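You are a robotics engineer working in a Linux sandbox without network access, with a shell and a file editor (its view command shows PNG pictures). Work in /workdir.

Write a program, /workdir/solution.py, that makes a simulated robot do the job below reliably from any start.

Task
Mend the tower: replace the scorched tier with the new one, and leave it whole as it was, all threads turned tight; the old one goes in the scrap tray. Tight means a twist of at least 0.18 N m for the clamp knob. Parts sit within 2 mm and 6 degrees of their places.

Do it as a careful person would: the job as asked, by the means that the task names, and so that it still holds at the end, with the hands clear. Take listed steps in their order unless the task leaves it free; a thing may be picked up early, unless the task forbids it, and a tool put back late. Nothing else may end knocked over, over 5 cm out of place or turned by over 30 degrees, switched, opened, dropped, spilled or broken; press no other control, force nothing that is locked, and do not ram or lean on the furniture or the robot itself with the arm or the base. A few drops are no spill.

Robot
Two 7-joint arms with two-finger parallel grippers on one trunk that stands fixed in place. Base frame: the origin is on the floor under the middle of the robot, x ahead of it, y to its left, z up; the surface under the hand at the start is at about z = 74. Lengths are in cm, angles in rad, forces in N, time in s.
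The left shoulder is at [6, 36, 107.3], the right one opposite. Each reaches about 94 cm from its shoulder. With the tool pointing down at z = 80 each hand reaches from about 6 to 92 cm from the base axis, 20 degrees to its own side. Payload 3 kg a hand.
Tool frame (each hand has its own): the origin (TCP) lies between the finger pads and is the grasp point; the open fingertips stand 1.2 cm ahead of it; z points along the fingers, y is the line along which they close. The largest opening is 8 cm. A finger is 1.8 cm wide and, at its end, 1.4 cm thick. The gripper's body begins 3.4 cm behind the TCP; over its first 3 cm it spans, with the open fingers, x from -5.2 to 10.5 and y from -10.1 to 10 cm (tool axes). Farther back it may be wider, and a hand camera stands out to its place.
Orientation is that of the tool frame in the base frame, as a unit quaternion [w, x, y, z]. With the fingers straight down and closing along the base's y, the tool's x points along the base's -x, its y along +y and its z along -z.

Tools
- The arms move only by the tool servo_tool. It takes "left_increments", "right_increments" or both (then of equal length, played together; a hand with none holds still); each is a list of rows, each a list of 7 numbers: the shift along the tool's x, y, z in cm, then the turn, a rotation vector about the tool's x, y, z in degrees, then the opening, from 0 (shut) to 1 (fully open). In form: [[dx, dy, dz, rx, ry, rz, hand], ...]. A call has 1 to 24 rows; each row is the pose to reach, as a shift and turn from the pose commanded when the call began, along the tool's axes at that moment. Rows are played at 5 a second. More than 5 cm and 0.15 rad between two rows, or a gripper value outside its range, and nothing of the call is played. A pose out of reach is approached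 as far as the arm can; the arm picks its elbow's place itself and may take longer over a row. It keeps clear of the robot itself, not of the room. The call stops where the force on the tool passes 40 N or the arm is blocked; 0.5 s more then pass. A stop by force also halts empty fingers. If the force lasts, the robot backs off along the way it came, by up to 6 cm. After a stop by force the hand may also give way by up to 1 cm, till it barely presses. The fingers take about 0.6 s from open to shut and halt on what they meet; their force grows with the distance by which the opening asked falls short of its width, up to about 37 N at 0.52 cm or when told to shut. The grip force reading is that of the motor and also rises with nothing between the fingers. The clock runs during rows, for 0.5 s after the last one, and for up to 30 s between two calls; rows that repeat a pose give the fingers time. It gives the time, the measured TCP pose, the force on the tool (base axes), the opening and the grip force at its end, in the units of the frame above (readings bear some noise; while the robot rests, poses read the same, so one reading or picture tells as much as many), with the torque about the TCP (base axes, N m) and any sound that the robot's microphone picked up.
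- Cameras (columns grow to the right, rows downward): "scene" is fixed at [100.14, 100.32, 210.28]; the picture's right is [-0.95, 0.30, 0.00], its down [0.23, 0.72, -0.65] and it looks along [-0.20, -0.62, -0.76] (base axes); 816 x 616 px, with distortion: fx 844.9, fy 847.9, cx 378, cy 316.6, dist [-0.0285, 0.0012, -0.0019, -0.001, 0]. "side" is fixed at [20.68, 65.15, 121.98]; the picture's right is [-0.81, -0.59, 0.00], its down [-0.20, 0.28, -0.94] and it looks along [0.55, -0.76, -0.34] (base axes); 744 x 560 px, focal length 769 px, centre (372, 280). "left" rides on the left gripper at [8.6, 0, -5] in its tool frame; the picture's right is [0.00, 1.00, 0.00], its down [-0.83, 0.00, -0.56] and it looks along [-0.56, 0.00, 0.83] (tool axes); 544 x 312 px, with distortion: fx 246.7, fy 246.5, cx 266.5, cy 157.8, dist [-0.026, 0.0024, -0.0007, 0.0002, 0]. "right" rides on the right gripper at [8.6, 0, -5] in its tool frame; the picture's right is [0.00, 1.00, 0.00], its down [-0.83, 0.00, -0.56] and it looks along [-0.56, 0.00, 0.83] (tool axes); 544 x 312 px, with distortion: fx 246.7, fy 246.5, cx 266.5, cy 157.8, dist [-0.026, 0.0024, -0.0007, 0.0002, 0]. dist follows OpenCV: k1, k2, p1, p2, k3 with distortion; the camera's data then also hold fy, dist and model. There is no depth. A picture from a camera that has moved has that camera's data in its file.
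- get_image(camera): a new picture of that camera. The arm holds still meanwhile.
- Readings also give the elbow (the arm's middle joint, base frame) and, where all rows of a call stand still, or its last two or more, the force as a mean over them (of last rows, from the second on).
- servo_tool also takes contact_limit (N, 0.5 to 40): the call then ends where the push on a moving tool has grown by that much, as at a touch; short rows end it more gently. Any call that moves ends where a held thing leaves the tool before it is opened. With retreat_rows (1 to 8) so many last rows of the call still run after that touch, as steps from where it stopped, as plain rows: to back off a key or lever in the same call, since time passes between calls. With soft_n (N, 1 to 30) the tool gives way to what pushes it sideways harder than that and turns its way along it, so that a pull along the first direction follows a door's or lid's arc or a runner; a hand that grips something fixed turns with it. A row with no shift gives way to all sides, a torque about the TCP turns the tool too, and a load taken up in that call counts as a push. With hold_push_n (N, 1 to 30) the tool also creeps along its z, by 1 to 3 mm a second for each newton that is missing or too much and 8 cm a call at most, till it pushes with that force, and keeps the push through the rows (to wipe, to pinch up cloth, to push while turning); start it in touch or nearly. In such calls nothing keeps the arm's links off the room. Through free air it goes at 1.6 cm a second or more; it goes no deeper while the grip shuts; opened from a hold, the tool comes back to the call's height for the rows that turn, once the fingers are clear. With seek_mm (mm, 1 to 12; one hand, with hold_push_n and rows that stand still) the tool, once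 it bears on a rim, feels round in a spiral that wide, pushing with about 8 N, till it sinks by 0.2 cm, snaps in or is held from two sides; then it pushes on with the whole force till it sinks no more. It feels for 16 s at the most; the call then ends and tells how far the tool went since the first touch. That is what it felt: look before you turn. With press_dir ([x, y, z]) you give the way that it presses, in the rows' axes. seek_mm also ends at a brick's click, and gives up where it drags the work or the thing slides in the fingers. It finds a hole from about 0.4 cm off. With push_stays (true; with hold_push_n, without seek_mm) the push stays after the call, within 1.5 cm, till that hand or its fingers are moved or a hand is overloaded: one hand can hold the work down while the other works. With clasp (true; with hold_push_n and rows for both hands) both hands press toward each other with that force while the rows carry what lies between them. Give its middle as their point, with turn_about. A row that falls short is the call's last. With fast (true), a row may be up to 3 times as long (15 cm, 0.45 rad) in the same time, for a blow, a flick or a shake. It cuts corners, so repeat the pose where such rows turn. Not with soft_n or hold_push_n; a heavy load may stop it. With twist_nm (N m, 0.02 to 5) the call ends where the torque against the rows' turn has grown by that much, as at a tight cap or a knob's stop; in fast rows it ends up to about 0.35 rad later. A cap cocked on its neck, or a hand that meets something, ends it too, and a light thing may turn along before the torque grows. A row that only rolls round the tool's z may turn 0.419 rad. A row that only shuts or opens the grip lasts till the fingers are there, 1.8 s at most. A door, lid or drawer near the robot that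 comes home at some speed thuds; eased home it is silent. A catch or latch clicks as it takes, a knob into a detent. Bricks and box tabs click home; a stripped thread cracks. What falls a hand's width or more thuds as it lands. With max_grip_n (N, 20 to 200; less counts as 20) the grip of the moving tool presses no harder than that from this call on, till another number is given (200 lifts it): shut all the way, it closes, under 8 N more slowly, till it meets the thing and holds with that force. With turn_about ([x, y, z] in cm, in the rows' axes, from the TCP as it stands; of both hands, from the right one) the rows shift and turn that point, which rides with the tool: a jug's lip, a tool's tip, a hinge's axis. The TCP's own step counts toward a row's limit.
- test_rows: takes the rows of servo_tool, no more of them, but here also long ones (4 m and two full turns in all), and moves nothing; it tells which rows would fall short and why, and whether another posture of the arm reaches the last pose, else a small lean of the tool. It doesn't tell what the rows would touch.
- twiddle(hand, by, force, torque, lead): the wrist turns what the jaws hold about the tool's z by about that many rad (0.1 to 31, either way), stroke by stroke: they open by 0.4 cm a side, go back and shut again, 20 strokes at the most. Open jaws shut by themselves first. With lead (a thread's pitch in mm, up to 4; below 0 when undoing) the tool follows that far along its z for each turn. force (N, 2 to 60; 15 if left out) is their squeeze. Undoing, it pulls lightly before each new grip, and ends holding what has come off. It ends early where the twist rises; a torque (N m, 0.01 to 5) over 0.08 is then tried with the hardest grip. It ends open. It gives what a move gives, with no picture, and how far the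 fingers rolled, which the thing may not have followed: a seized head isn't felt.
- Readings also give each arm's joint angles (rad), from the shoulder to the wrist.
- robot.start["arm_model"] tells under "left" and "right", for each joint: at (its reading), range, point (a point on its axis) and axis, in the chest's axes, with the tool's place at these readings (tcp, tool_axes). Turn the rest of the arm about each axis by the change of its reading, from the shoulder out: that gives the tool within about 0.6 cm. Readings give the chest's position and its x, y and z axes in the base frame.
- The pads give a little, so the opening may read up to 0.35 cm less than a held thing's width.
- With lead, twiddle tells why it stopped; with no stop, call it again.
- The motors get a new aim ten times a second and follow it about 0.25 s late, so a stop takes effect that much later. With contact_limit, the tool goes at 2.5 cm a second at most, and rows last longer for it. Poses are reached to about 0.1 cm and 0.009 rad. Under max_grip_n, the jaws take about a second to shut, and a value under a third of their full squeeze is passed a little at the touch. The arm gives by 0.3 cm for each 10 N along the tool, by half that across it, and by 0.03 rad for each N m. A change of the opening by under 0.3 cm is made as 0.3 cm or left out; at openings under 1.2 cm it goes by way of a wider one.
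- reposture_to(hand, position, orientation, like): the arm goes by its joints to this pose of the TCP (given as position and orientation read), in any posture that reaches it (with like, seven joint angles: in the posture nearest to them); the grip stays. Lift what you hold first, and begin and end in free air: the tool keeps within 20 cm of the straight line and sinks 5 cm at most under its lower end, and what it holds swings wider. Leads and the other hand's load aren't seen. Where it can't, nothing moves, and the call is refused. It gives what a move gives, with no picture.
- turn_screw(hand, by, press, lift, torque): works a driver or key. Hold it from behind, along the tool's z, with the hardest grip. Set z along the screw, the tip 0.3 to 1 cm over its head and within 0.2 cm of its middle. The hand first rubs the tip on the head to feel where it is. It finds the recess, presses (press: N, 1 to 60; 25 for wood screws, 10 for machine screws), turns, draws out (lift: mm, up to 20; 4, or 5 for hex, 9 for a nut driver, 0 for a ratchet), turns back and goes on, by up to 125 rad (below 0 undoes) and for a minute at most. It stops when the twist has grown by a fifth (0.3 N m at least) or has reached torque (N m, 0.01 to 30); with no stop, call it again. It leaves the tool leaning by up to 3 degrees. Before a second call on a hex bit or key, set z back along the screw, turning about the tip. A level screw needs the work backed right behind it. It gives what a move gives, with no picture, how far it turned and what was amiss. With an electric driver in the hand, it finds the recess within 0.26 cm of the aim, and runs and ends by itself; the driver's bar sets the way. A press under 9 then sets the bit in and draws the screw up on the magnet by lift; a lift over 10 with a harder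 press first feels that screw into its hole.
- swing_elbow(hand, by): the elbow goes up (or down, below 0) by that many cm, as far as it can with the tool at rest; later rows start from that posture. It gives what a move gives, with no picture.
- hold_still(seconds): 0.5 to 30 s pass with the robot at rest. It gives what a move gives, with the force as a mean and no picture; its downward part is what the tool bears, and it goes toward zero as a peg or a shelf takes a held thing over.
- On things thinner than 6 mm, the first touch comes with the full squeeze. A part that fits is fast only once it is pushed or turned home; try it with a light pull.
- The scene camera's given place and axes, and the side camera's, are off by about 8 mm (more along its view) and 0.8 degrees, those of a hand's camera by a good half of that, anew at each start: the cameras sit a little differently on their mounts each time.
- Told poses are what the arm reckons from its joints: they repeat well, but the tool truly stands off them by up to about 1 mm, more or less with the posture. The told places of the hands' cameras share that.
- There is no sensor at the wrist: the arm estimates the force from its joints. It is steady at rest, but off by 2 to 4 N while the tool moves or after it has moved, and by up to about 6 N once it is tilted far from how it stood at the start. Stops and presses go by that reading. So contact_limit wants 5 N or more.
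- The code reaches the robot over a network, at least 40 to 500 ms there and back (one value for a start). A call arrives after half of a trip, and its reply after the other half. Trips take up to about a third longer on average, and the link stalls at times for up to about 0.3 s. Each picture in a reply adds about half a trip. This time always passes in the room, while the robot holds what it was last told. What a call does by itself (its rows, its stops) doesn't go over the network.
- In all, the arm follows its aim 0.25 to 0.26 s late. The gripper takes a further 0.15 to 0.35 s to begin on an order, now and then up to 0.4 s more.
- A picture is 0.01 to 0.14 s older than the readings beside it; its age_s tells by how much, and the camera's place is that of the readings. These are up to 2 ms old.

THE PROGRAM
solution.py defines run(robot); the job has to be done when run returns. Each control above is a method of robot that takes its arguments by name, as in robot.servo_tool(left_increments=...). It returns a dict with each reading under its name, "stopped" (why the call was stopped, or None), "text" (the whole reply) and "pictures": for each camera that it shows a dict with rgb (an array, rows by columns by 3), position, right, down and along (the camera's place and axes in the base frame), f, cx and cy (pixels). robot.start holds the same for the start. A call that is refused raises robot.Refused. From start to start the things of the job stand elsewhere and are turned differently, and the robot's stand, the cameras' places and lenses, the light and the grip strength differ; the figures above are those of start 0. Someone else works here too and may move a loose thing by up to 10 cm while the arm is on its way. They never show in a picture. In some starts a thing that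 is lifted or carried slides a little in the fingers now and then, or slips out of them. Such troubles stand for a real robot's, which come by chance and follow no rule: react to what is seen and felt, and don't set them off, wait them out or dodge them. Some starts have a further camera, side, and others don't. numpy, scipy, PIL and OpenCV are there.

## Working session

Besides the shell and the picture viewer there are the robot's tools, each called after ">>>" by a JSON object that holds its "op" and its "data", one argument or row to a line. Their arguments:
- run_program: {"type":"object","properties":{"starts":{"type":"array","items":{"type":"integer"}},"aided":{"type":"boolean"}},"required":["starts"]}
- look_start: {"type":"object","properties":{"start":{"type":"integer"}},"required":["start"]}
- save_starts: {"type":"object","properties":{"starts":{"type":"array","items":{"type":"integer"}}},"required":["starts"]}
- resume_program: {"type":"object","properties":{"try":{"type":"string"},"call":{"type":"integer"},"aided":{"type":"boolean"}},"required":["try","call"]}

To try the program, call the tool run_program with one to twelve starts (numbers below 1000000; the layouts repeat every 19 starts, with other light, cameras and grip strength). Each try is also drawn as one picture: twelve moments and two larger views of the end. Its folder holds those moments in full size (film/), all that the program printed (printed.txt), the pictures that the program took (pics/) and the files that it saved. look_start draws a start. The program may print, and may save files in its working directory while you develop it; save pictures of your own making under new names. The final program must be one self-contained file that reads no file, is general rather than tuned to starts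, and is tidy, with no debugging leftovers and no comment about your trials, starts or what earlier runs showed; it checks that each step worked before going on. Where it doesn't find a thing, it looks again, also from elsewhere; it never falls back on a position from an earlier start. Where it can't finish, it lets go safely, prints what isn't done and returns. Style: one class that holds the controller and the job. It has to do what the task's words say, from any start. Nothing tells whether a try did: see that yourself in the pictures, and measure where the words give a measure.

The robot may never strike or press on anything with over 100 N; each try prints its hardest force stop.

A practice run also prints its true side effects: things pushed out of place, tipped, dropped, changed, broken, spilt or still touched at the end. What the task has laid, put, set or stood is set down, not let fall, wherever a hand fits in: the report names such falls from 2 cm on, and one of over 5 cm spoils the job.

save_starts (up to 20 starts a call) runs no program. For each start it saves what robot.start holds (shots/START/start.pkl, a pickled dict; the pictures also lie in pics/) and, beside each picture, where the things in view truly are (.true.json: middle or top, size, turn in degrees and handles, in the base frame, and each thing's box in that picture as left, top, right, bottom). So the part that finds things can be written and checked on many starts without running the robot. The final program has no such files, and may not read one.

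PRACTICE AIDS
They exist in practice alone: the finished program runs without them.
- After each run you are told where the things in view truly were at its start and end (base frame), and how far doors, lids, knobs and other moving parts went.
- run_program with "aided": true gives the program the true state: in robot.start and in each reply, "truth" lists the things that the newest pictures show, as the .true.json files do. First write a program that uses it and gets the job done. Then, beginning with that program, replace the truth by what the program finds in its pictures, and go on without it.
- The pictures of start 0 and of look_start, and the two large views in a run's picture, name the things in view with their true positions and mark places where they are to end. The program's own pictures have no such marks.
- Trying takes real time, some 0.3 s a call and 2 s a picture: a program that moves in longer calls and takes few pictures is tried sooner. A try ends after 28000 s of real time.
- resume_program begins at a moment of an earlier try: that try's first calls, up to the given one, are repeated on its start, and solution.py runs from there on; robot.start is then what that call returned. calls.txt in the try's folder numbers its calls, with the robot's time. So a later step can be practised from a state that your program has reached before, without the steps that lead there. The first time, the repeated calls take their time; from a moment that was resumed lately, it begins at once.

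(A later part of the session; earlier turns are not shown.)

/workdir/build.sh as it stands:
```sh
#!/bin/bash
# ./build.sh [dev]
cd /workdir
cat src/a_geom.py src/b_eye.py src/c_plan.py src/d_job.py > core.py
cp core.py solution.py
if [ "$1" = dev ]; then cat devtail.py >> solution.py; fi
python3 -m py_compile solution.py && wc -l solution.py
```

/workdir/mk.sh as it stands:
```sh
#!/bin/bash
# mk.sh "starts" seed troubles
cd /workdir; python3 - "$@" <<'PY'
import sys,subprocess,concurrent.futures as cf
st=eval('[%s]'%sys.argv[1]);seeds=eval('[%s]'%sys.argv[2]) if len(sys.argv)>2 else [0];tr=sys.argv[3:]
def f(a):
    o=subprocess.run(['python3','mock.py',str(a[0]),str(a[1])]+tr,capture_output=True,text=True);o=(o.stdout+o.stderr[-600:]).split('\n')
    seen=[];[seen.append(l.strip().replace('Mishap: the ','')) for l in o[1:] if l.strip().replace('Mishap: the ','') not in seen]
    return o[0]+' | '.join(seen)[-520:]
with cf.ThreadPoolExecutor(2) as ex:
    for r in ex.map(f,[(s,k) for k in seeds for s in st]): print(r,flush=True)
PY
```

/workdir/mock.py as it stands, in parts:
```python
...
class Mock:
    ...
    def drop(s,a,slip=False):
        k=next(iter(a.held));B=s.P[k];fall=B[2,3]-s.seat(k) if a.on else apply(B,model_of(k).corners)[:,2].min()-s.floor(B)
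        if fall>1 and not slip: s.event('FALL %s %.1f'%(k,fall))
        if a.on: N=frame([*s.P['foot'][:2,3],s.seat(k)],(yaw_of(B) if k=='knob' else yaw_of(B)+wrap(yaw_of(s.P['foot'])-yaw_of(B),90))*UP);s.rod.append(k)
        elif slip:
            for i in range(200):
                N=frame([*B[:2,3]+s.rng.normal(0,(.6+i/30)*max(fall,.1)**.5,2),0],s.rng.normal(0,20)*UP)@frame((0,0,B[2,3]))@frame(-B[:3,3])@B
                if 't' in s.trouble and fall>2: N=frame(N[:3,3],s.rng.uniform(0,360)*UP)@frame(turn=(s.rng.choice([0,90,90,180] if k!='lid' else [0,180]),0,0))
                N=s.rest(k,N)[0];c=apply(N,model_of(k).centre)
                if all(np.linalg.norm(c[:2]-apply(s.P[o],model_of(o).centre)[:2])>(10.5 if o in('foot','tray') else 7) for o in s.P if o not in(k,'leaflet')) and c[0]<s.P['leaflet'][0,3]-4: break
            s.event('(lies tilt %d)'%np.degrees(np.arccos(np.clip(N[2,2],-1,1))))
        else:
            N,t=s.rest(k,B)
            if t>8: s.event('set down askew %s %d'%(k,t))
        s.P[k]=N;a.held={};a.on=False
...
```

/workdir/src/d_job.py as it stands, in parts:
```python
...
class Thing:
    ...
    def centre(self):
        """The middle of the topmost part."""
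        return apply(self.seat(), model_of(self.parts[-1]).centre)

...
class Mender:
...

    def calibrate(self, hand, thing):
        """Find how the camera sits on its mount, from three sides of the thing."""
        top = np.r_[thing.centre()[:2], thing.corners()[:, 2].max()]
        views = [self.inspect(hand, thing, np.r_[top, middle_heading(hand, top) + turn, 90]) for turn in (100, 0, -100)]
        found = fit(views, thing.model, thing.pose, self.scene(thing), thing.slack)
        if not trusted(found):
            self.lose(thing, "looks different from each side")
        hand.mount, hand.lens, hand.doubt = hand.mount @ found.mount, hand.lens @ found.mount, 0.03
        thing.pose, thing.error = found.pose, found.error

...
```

```bash
cd /workdir; python3 - <<'E'
p='src/d_job.py';s=open(p).read()
def rep(a,b):
    global s
    assert s.count(a)==1,a
    s=s.replace(a,b)
rep('''    def calibrate(self, hand, thing):
        """Find how the camera sits on its mount, from three sides of the thing."""
''','''    def calibrate(self, hand, target):
        """Find how the camera sits on its mount, from three sides of the target or of a part that suits better."""
        def drawback(thing):
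            gaps = [np.linalg.norm(point[:2] - thing.centre()[:2]) for point in (hand.shoulder, *hand.shunned)]
            return max(gaps[0], 74) + 10 * (np.sum(np.less(gaps, 3)) + (thing.name == "knob")) + (thing is not target)

        thing = min((thing for thing in self.things if thing.loose or thing is self.tower), key=drawback)
''')
open(p,'w').write(s)
p='mock.py';s=open(p).read()
rep('''        elif slip:
''','''        elif slip or fall>5:
''')
open(p,'w').write(s)
E
./build.sh dev; ./mk.sh "13,3" "0,2" jmsdt
```

```text
1717 solution.py
13 0 OK  [(92, '(slide)'), (134, '(moved new)'), (145, '(slip charger)'), (145, '(lies tilt 180)'), (167, 'HIT tray by left hand'), (169, '(slide)'), (208, 'HIT table left'), (284, '(slip scorched)'), (284, '(lies tilt 0)'), (321, '(slide)'), (358, '(drawn)'), (375, '(moved socket)'), (390, '(slide)'), (482, '(seek 0.26)')] charger part slipped out of the left hand. | scorched part slipped out of the left hand. | socket part has been moved. | The tower is mended. | robot 601 s, real 64 s, calls 330 | 
3 0 OK  [(109, '(slip lid)'), (109, '(lies tilt 180)'), (161, '(slide)'), (238, '(moved lid)'), (248, '(moved new)'), (303, '(slip scorched)'), (303, '(lies tilt 0)'), (334, '(slide)'), (513, '(seek 0.28)'), (524, '(seek 0.00)'), (614, '(slide)')] lid part slipped out of the right hand. | (unwind) | scorched part slipped out of the right hand. | right hand met something as it came down. | knob part does not go down the rod. | The tower is mended. | robot 742 s, real 74 s, calls 392 | 
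13 2 OK  [(92, '(slip knob)'), (92, '(lies tilt 0)'), (244, '(slide)'), (298, '(slip lid)'), (298, '(lies tilt 180)'), (316, '(moved foot)'), (363, 'HIT table left'), (437, '(slide)'), (484, 'short left'), (561, '(slide)')] knob part slipped out of the left hand. | lid part slipped out of the left hand. | foot part is out of the hands' reach. | (unwind) | The tower is mended. | robot 706 s, real 78 s, calls 403 | 
3 2 OK  [(1, '(moved new)'), (158, '(moved charger)'), (184, '(slip socket)'), (184, '(lies tilt 0)'), (255, '(slide)'), (305, '(slip new)'), (305, '(lies tilt 0)'), (420, '(slide)'), (458, 'FALL knob 14.1'), (458, '(lies tilt 0)'), (512, '(slide)')] socket part slipped out of the left hand. | new part slipped out of the left hand. | knob part is not on the rod. | The tower is mended. | robot 637 s, real 81 s, calls 345 | 
```

```bash
cd /workdir; grep -B12 -A4 "MISHAP the right hand met" mk/3_0/log.txt | cut -c1-220; echo; grep -B32 "MISHAP the knob part does" mk/3_0/log.txt | cut -c1-200; grep -B6 -A5 UNWIND mk/3_0/log.txt mk/13_2/log.txt | cut -c1-200
```

```text
  334   look v052 [  47.   24.   80. -178.   90.] | HOLD n151 s1.00 d[ 0.03 -0.    0.41] r[0.  1.9 0.1] SLID scor [-0.  0.  0.] y0 tilt1/2; foot [-0.  0. -0.] y-0 n55 s1.00 e0.31; knob [ 0.01 -0.   -0.  ] y-23 n34 s1.00 
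  334 STEP call 189 ['fo'] ['new', 'knob', 'lid', 'charger', 'socket'] cpu 47 real 47
  334  plan scorched right (90, 2.7) from -178 to tray [ 69.51 -26.  ] -180
  340    #190 servo r 24  [68.86, -19.28, 80.08] F [0, 0, 0] T0.00 o 5.37 q [0.5, 0.7, -0.3, 1.8, 0.3, 0.6, 0.1] e-25  
  342    #191 servo r 6  [74.45, -30.51, 83.01] F [0, 0, 0] T0.00 o 5.37 q [0.3, 0.7, -0.3, 1.7, 0.3, 0.7, -0.1] e-29  
  342   look v053 [  74.  -31.   83. -180.   92.] | HOLD n166 s1.00 d[-0.07  0.01  0.22] r[-0.  -2.4  0.1] scor [0.01 0.   0.23] y0 tilt0/2; tray [-0.03  0.   -0.  ] y-0 n71 s0.99 e0.13*
  344    #193 servo r 4  [69.41, -26.0, 81.51] F [0, 0, 0] T0.00 o 5.37 q [0.4, 0.7, -0.3, 1.9, 0.3, 0.6, -0.0] e-27  
  344   look v054 [  69.  -26.   82. -180.   92.] | HOLD n166 s1.00 d[-0.07  0.01  0.22] r[-0.1 -2.4  0. ] scor [0.01 0.   0.22] y0 tilt0/2; tray [0. 0. 0.] y0 n117 s1.00 e0.12*
  345    #195 servo r 2  [69.4, -25.99, 79.31] F [0, 0, 0] T0.00 o 5.37 q [0.4, 0.7, -0.3, 1.9, 0.3, 0.6, -0.0] e-27  
  347    #196 servo r 5 {'contact_limit': 7} [69.4, -25.99, 78.2] F [0, 0, 0] T0.00 o 5.37 q [0.4, 0.7, -0.3, 1.8, 0.3, 0.6, -0.0] e-27 the force on the tool changed by as much as was asked 
  348    #197 servo r 2 {'contact_limit': 7} [69.4, -25.99, 78.2] F [0, 0, 0] T0.00 o 5.37 q [0.4, 0.7, -0.3, 1.8, 0.3, 0.6, -0.0] e-27 the force on the tool changed by as much as was asked 
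  348   lowered gap 0.69 scor [0.03 0.   0.62] y0 tilt0/3
  348 MISHAP the right hand met something as it came down
  348 STEP call 197 ['fo'] ['new', 'knob', 'lid', 'charger', 'socket'] cpu 48 real 48
  349    #198 servo r 2  [69.41, -25.99, 80.11] F [0, 0, 0] T0.00 o 5.37 q [0.4, 0.7, -0.3, 1.9, 0.3, 0.6, -0.0] e-27  
  349  plan scorched right (90, 2.7) from -180 to tray [ 69.5 -26. ] 0
  355    #199 servo r 24  [69.86, -26.01, 84.98] F [0, 0, 0] T0.00 o 5.37 q [-0.1, 0.6, 0.3, 1.8, -0.2, 0.8, -2.5] e-37  

  504   lowered gap 0.94 knob [ 0.28 -0.16  0.44] y-32 tilt0/2
  513    #304 servo r 2 {'hold_push_n': 8, 'seek_mm': 4.0} [55.34, 0.46, 89.94] F [0, 0, 0] T0.00 o 2.9 q [0.8, 0.4, -0.2, 2.0, 0.1, 0.8, 1.1] e-22 it sank and bears again 
  514    #305 servo r 2 {'contact_limit': 7} [55.34, 0.46, 89.87] F [0, 0, 0] T0.00 o 2.9 q [0.8, 0.4, -0.2, 2.0, 0.1, 0.8, 1.1] e-22 the force on the tool changed by as much as was asked 
  515    #306 servo r 1 {'contact_limit': 7} [55.34, 0.46, 89.87] F [0, 0, 0] T0.00 o 2.9 q [0.8, 0.4, -0.2, 2.0, 0.1, 0.8, 1.1] e-22 the force on the tool changed by as much as was asked 
  515   lowered gap 0.37 knob [ 0.28 -0.17  0.44] y-32 tilt0/2
  524    #307 servo r 2 {'hold_push_n': 8, 'seek_mm': 4.0} [55.34, 0.46, 89.87] F [0, 0, 0] T0.00 o 2.9 q [0.8, 0.4, -0.2, 2.0, 0.1, 0.8, 1.1] e-22 it sank and bears again 
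  525    #308 servo r 1 {'contact_limit': 7} [55.34, 0.46, 89.87] F [0, 0, 0] T0.00 o 2.9 q [0.8, 0.4, -0.2, 2.0, 0.1, 0.8, 1.1] e-22 the force on the tool changed by as much as was asked 
  526    #309 servo r 1 {'contact_limit': 7} [55.34, 0.46, 89.87] F [0, 0, 0] T0.00 o 2.9 q [0.8, 0.4, -0.2, 2.0, 0.1, 0.8, 1.1] e-22 the force on the tool changed by as much as was asked 
  526   lowered gap 0.37 knob [ 0.28 -0.17  0.44] y-32 tilt0/2
  535    #310 servo r 2 {'hold_push_n': 8, 'seek_mm': 4.0} [55.34, 0.46, 89.87] F [0, 0, 0] T0.00 o 2.9 q [0.8, 0.4, -0.2, 2.0, 0.1, 0.8, 1.1] e-22 it sank and bears again 
  536    #311 servo r 1 {'contact_limit': 7} [55.34, 0.46, 89.87] F [0, 0, 0] T0.00 o 2.9 q [0.8, 0.4, -0.2, 2.0, 0.1, 0.8, 1.1] e-22 the force on the tool changed by as much as was asked 
  537    #312 servo r 1 {'contact_limit': 7} [55.34, 0.46, 89.87] F [0, 0, 0] T0.00 o 2.9 q [0.8, 0.4, -0.2, 2.0, 0.1, 0.8, 1.1] e-22 the force on the tool changed by as much as was asked 
  537   lowered gap 0.37 knob [ 0.28 -0.17  0.44] y-32 tilt0/2
  546    #313 servo r 2 {'hold_push_n': 8, 'seek_mm': 4.0} [55.34, 0.46, 89.87] F [0, 0, 0] T0.00 o 2.9 q [0.8, 0.4, -0.2, 2.0, 0.1, 0.8, 1.1] e-22 it sank and bears again 
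  547    #314 servo r 1 {'contact_limit': 7} [55.34, 0.46, 89.87] F [0, 0, 0] T0.00 o 2.9 q [0.8, 0.4, -0.2, 2.0, 0.1, 0.8, 1.1] e-22 the force on the tool changed by as much as was asked 
  548    #315 servo r 1 {'contact_limit': 7} [55.34, 0.46, 89.87] F [0, 0, 0] T0.00 o 2.9 q [0.8, 0.4, -0.2, 2.0, 0.1, 0.8, 1.1] e-22 the force on the tool changed by as much as was asked 
  548   lowered gap 0.37 knob [ 0.28 -0.17  0.44] y-32 tilt0/2
  556    #316 servo r 2 {'hold_push_n': 8, 'seek_mm': 4.0} [55.34, 0.46, 89.87] F [0, 0, 0] T0.00 o 2.9 q [0.8, 0.4, -0.2, 2.0, 0.1, 0.8, 1.1] e-22 it sank and bears again 
  557    #317 servo r 1 {'contact_limit': 7} [55.34, 0.46, 89.87] F [0, 0, 0] T0.00 o 2.9 q [0.8, 0.4, -0.2, 2.0, 0.1, 0.8, 1.1] e-22 the force on the tool changed by as much as was asked 
  558    #318 servo r 1 {'contact_limit': 7} [55.34, 0.46, 89.87] F [0, 0, 0] T0.00 o 2.9 q [0.8, 0.4, -0.2, 2.0, 0.1, 0.8, 1.1] e-22 the force on the tool changed by as much as was asked 
  558   lowered gap 0.37 knob [ 0.28 -0.17  0.44] y-32 tilt0/2
  567    #319 servo r 2 {'hold_push_n': 8, 'seek_mm': 4.0} [55.34, 0.46, 89.87] F [0, 0, 0] T0.00 o 2.9 q [0.8, 0.4, -0.2, 2.0, 0.1, 0.8, 1.1] e-22 it sank and bears again 
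  568    #320 servo r 2  [55.34, 0.46, 91.3] F [0, 0, 0] T0.00 o 2.9 q [0.8, 0.4, -0.2, 2.0, 0.1, 0.8, 1.1] e-23  
  571    #321 servo r 10  [49.0, 12.0, 78.49] F [0, 0, 0] T0.00 o 2.9 q [1.0, 0.7, -0.1, 1.8, 0.1, 0.6, 1.3] e-14  
  572   look v087 [ 49.  12.  78. 150.  90.] | HOLD n21 s1.00 d[ 0.34 -0.01  0.39] r[ 0.1 -1.8 -0.2] knob [ 0.29 -0.16  0.43] y-32 tilt0/2; foot [-0.  0.  0.] y0 n56 s1.00 e0.23
  573    #323 servo r 1  [49.0, 12.0, 77.8] F [0, 0, 0] T0.00 o 2.9 q [1.0, 0.7, -0.1, 1.8, 0.1, 0.6, 1.3] e-14  
  574    #324 servo r 5 {'contact_limit': 7} [49.0, 12.0, 76.4] F [0, 0, 0] T0.00 o 2.9 q [1.0, 0.8, -0.1, 1.8, 0.2, 0.6, 1.3] e-14 the force on the tool changed by as much as was asked 
  575    #325 servo r 2 {'contact_limit': 7} [49.0, 12.0, 76.4] F [0, 0, 0] T0.00 o 2.9 q [1.0, 0.8, -0.1, 1.8, 0.2, 0.6, 1.3] e-14 the force on the tool changed by as much as was asked 
  575   lowered gap 0.40 knob [ 0.29 -0.16  0.44] y-32 tilt0/2
  576    #326 servo r 1  [49.0, 12.0, 76.4] F [0, 0, 0] T0.00 o 4.7 q [1.0, 0.8, -0.1, 1.8, 0.2, 0.6, 1.3] e-14  
  578    #327 servo r 6  [49.0, 12.0, 86.9] F [0, 0, 0] T0.00 o 4.7 q [1.0, 0.6, -0.2, 1.8, 0.1, 0.8, 1.3] e-17  
  579   look v088 [ 49.  12.  87. 150.  90.] | foot [-0.  0.  0.] y0 n196 s0.99 e0.16; knob [0.   0.01 0.  ] y-23 n38 s1.00 e0.15*
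  579 MISHAP the knob part does not go down the rod
mk/3_0/log.txt-  200    #105 servo l 6  [53.54, 19.69, 81.77] F [0, 0, 0] T0.00 o 7.17 q [1.8, 1.2, -1.1, 2.6, 0.2, -0.2, -1.7] e5  
mk/3_0/log.txt-  201   look v029 [54. 20. 82. 30. 35.] | foot [-0.02  0.02 -0.  ] y0 n21 s1.00 e0.31; lid [ 0.    0.01 -0.  ] y-0 n88 s1.00 e0.14*
mk/3_0/log.txt-  201 STEP call 106 ['fo', 'sc', 'so', 'ch'] ['new', 'knob', 'lid'] cpu 28 real 27
mk/3_0/log.txt-  201  plan charger right (90, 2.1) from -31 to spot [67. -6.] -30
mk/3_0/log.txt-  201  pick charger right [ 55.08   0.62  85.3  329.03  90.  ] tilt 0
mk/3_0/log.txt-  203    #107 servo l 7  [53.53, 19.71, 104.0] F [0, 0, 0] T0.00 o 7.17 q [2.3, 0.9, -1.7, 2.7, 0.1, 0.2, -2.0] e13  
mk/3_0/log.txt:  203   UNWIND
mk/3_0/log.txt-  205    #108 repos l 0  [50.09, 20.46, 113.07] F [0, 0, 0] T0.00 o 7.17 q [0.2, -0.3, 0.2, 2.2, 0.0, 1.2, 0.3] e35  
mk/3_0/log.txt-  208    #109 servo l 12  [41.01, 42.0, 130.0] F [0, 0, 0] T0.00 o 7.17 q [0.3, -0.6, -0.3, 2.0, -0.2, 1.7, -1.2] e41  
mk/3_0/log.txt-  209    #110 servo r 1  [39.99, -33.0, 131.0] F [0, 0, 0] T0.00 o 8.0 q [-0.0, -0.6, 0.1, 2.0, 0.0, 1.7, -1.3] e-35  
mk/3_0/log.txt-  213    #111 servo r 14  [55.12, 0.61, 95.8] F [0, 0, 0] T0.00 o 8.0 q [0.3, 0.3, 0.3, 1.9, -0.1, 0.9, -1.9] e-28  
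mk/3_0/log.txt-  213   look v030 [ 55.   1.  96. -31.  90.] | foot [-0.01  0.01 -0.  ] y0 n339 s1.00 e0.14*; new [ 0.01 -0.01 -0.  ] y0 n182 s1.00 e0.17*; knob [ 0. -0.  0.] y-23 n38 s1.00 e0.23; lid 
--
mk/13_2/log.txt-  366   look v065 [45. 26. 82. 60. 35.] | knob [ 0.03 -0.    0.  ] y-22 n39 s1.00 e0.18; lid [-0.01 -0.01  0.  ] y0 n86 s1.00 e0.14*
mk/13_2/log.txt-  366 STEP call 223 ['fo', 'sc'] ['charger', 'socket', 'knob', 'new', 'lid'] cpu 51 real 51
mk/13_2/log.txt-  366  plan scorched NO WAY
mk/13_2/log.txt-  366 MISHAP the foot part is out of the hands' reach
mk/13_2/log.txt-  366 STEP call 223 ['fo', 'sc'] ['charger', 'socket', 'knob', 'new', 'lid'] cpu 52 real 51
mk/13_2/log.txt-  368    #224 servo l 7  [44.67, 25.51, 104.0] F [0, 0, 0] T0.00 o 7.17 q [2.5, 1.0, -1.9, 2.7, 0.0, 0.8, -1.7] e13  
mk/13_2/log.txt:  368   UNWIND
mk/13_2/log.txt-  370    #225 repos l 0  [45.41, 31.71, 103.63] F [0, 0, 0] T0.00 o 7.17 q [0.1, -0.4, 0.0, 2.6, 0.0, 1.0, 0.1] e36  
mk/13_2/log.txt-  373    #226 servo l 12  [82.14, 12.81, 94.0] F [0, 0, 0] T0.00 o 7.17 q [0.3, 1.1, 0.1, 0.8, -0.1, 1.3, 1.0] e27  
mk/13_2/log.txt-  378    #228 servo l 16  [82.15, 12.82, 94.0] F [0, 0, 0] T0.00 o 7.17 q [0.2, 1.1, 0.3, 0.8, -0.3, 1.3, -0.7] e28  
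mk/13_2/log.txt-  381    #230 servo l 9  [82.14, 12.83, 94.0] F [0, 0, 0] T0.00 o 7.17 q [0.1, 1.1, 0.4, 0.7, -0.4, 1.4, -1.6] e29  
mk/13_2/log.txt-  383    #231 repos l 0  [82.14, 12.83, 94.0] F [0, 0, 0] T0.00 o 7.17 q [0.3, 1.1, 0.0, 0.8, -0.0, 1.3, -1.7] e27  
```

```bash
cd /workdir; ls; cat build.sh; wc -l src/*.py solution.py
```

```text
__pycache__
build.sh
colstat.py
core.py
crop.py
devtail.py
devtail_v1.py
dims.py
dims2.py
dl.py
drift.py
dump.py
handgrid.py
hs.py
ky.py
layouts.py
lg.sh
lib.py
mk
mk.sh
mk_a.txt
mk_b.txt
mk_c.txt
mock.py
mock_v1.py
mont.py
ortho.py
ov.py
pics
pv.py
reach.py
runs
shots
sk.py
solution.py
src
src_v1
start0
t1.py
t2.py
t3.py
t4.py
t5.py
t6.py
t7.py
t8.py
v
vis.py
#!/bin/bash
# ./build.sh [dev]
cd /workdir
cat src/a_geom.py src/b_eye.py src/c_plan.py src/d_job.py > core.py
cp core.py solution.py
if [ "$1" = dev ]; then cat devtail.py >> solution.py; fi
python3 -m py_compile solution.py && wc -l solution.py
   233 src/a_geom.py
   196 src/b_eye.py
   302 src/c_plan.py
   808 src/d_job.py
  1717 solution.py
  3256 total
```

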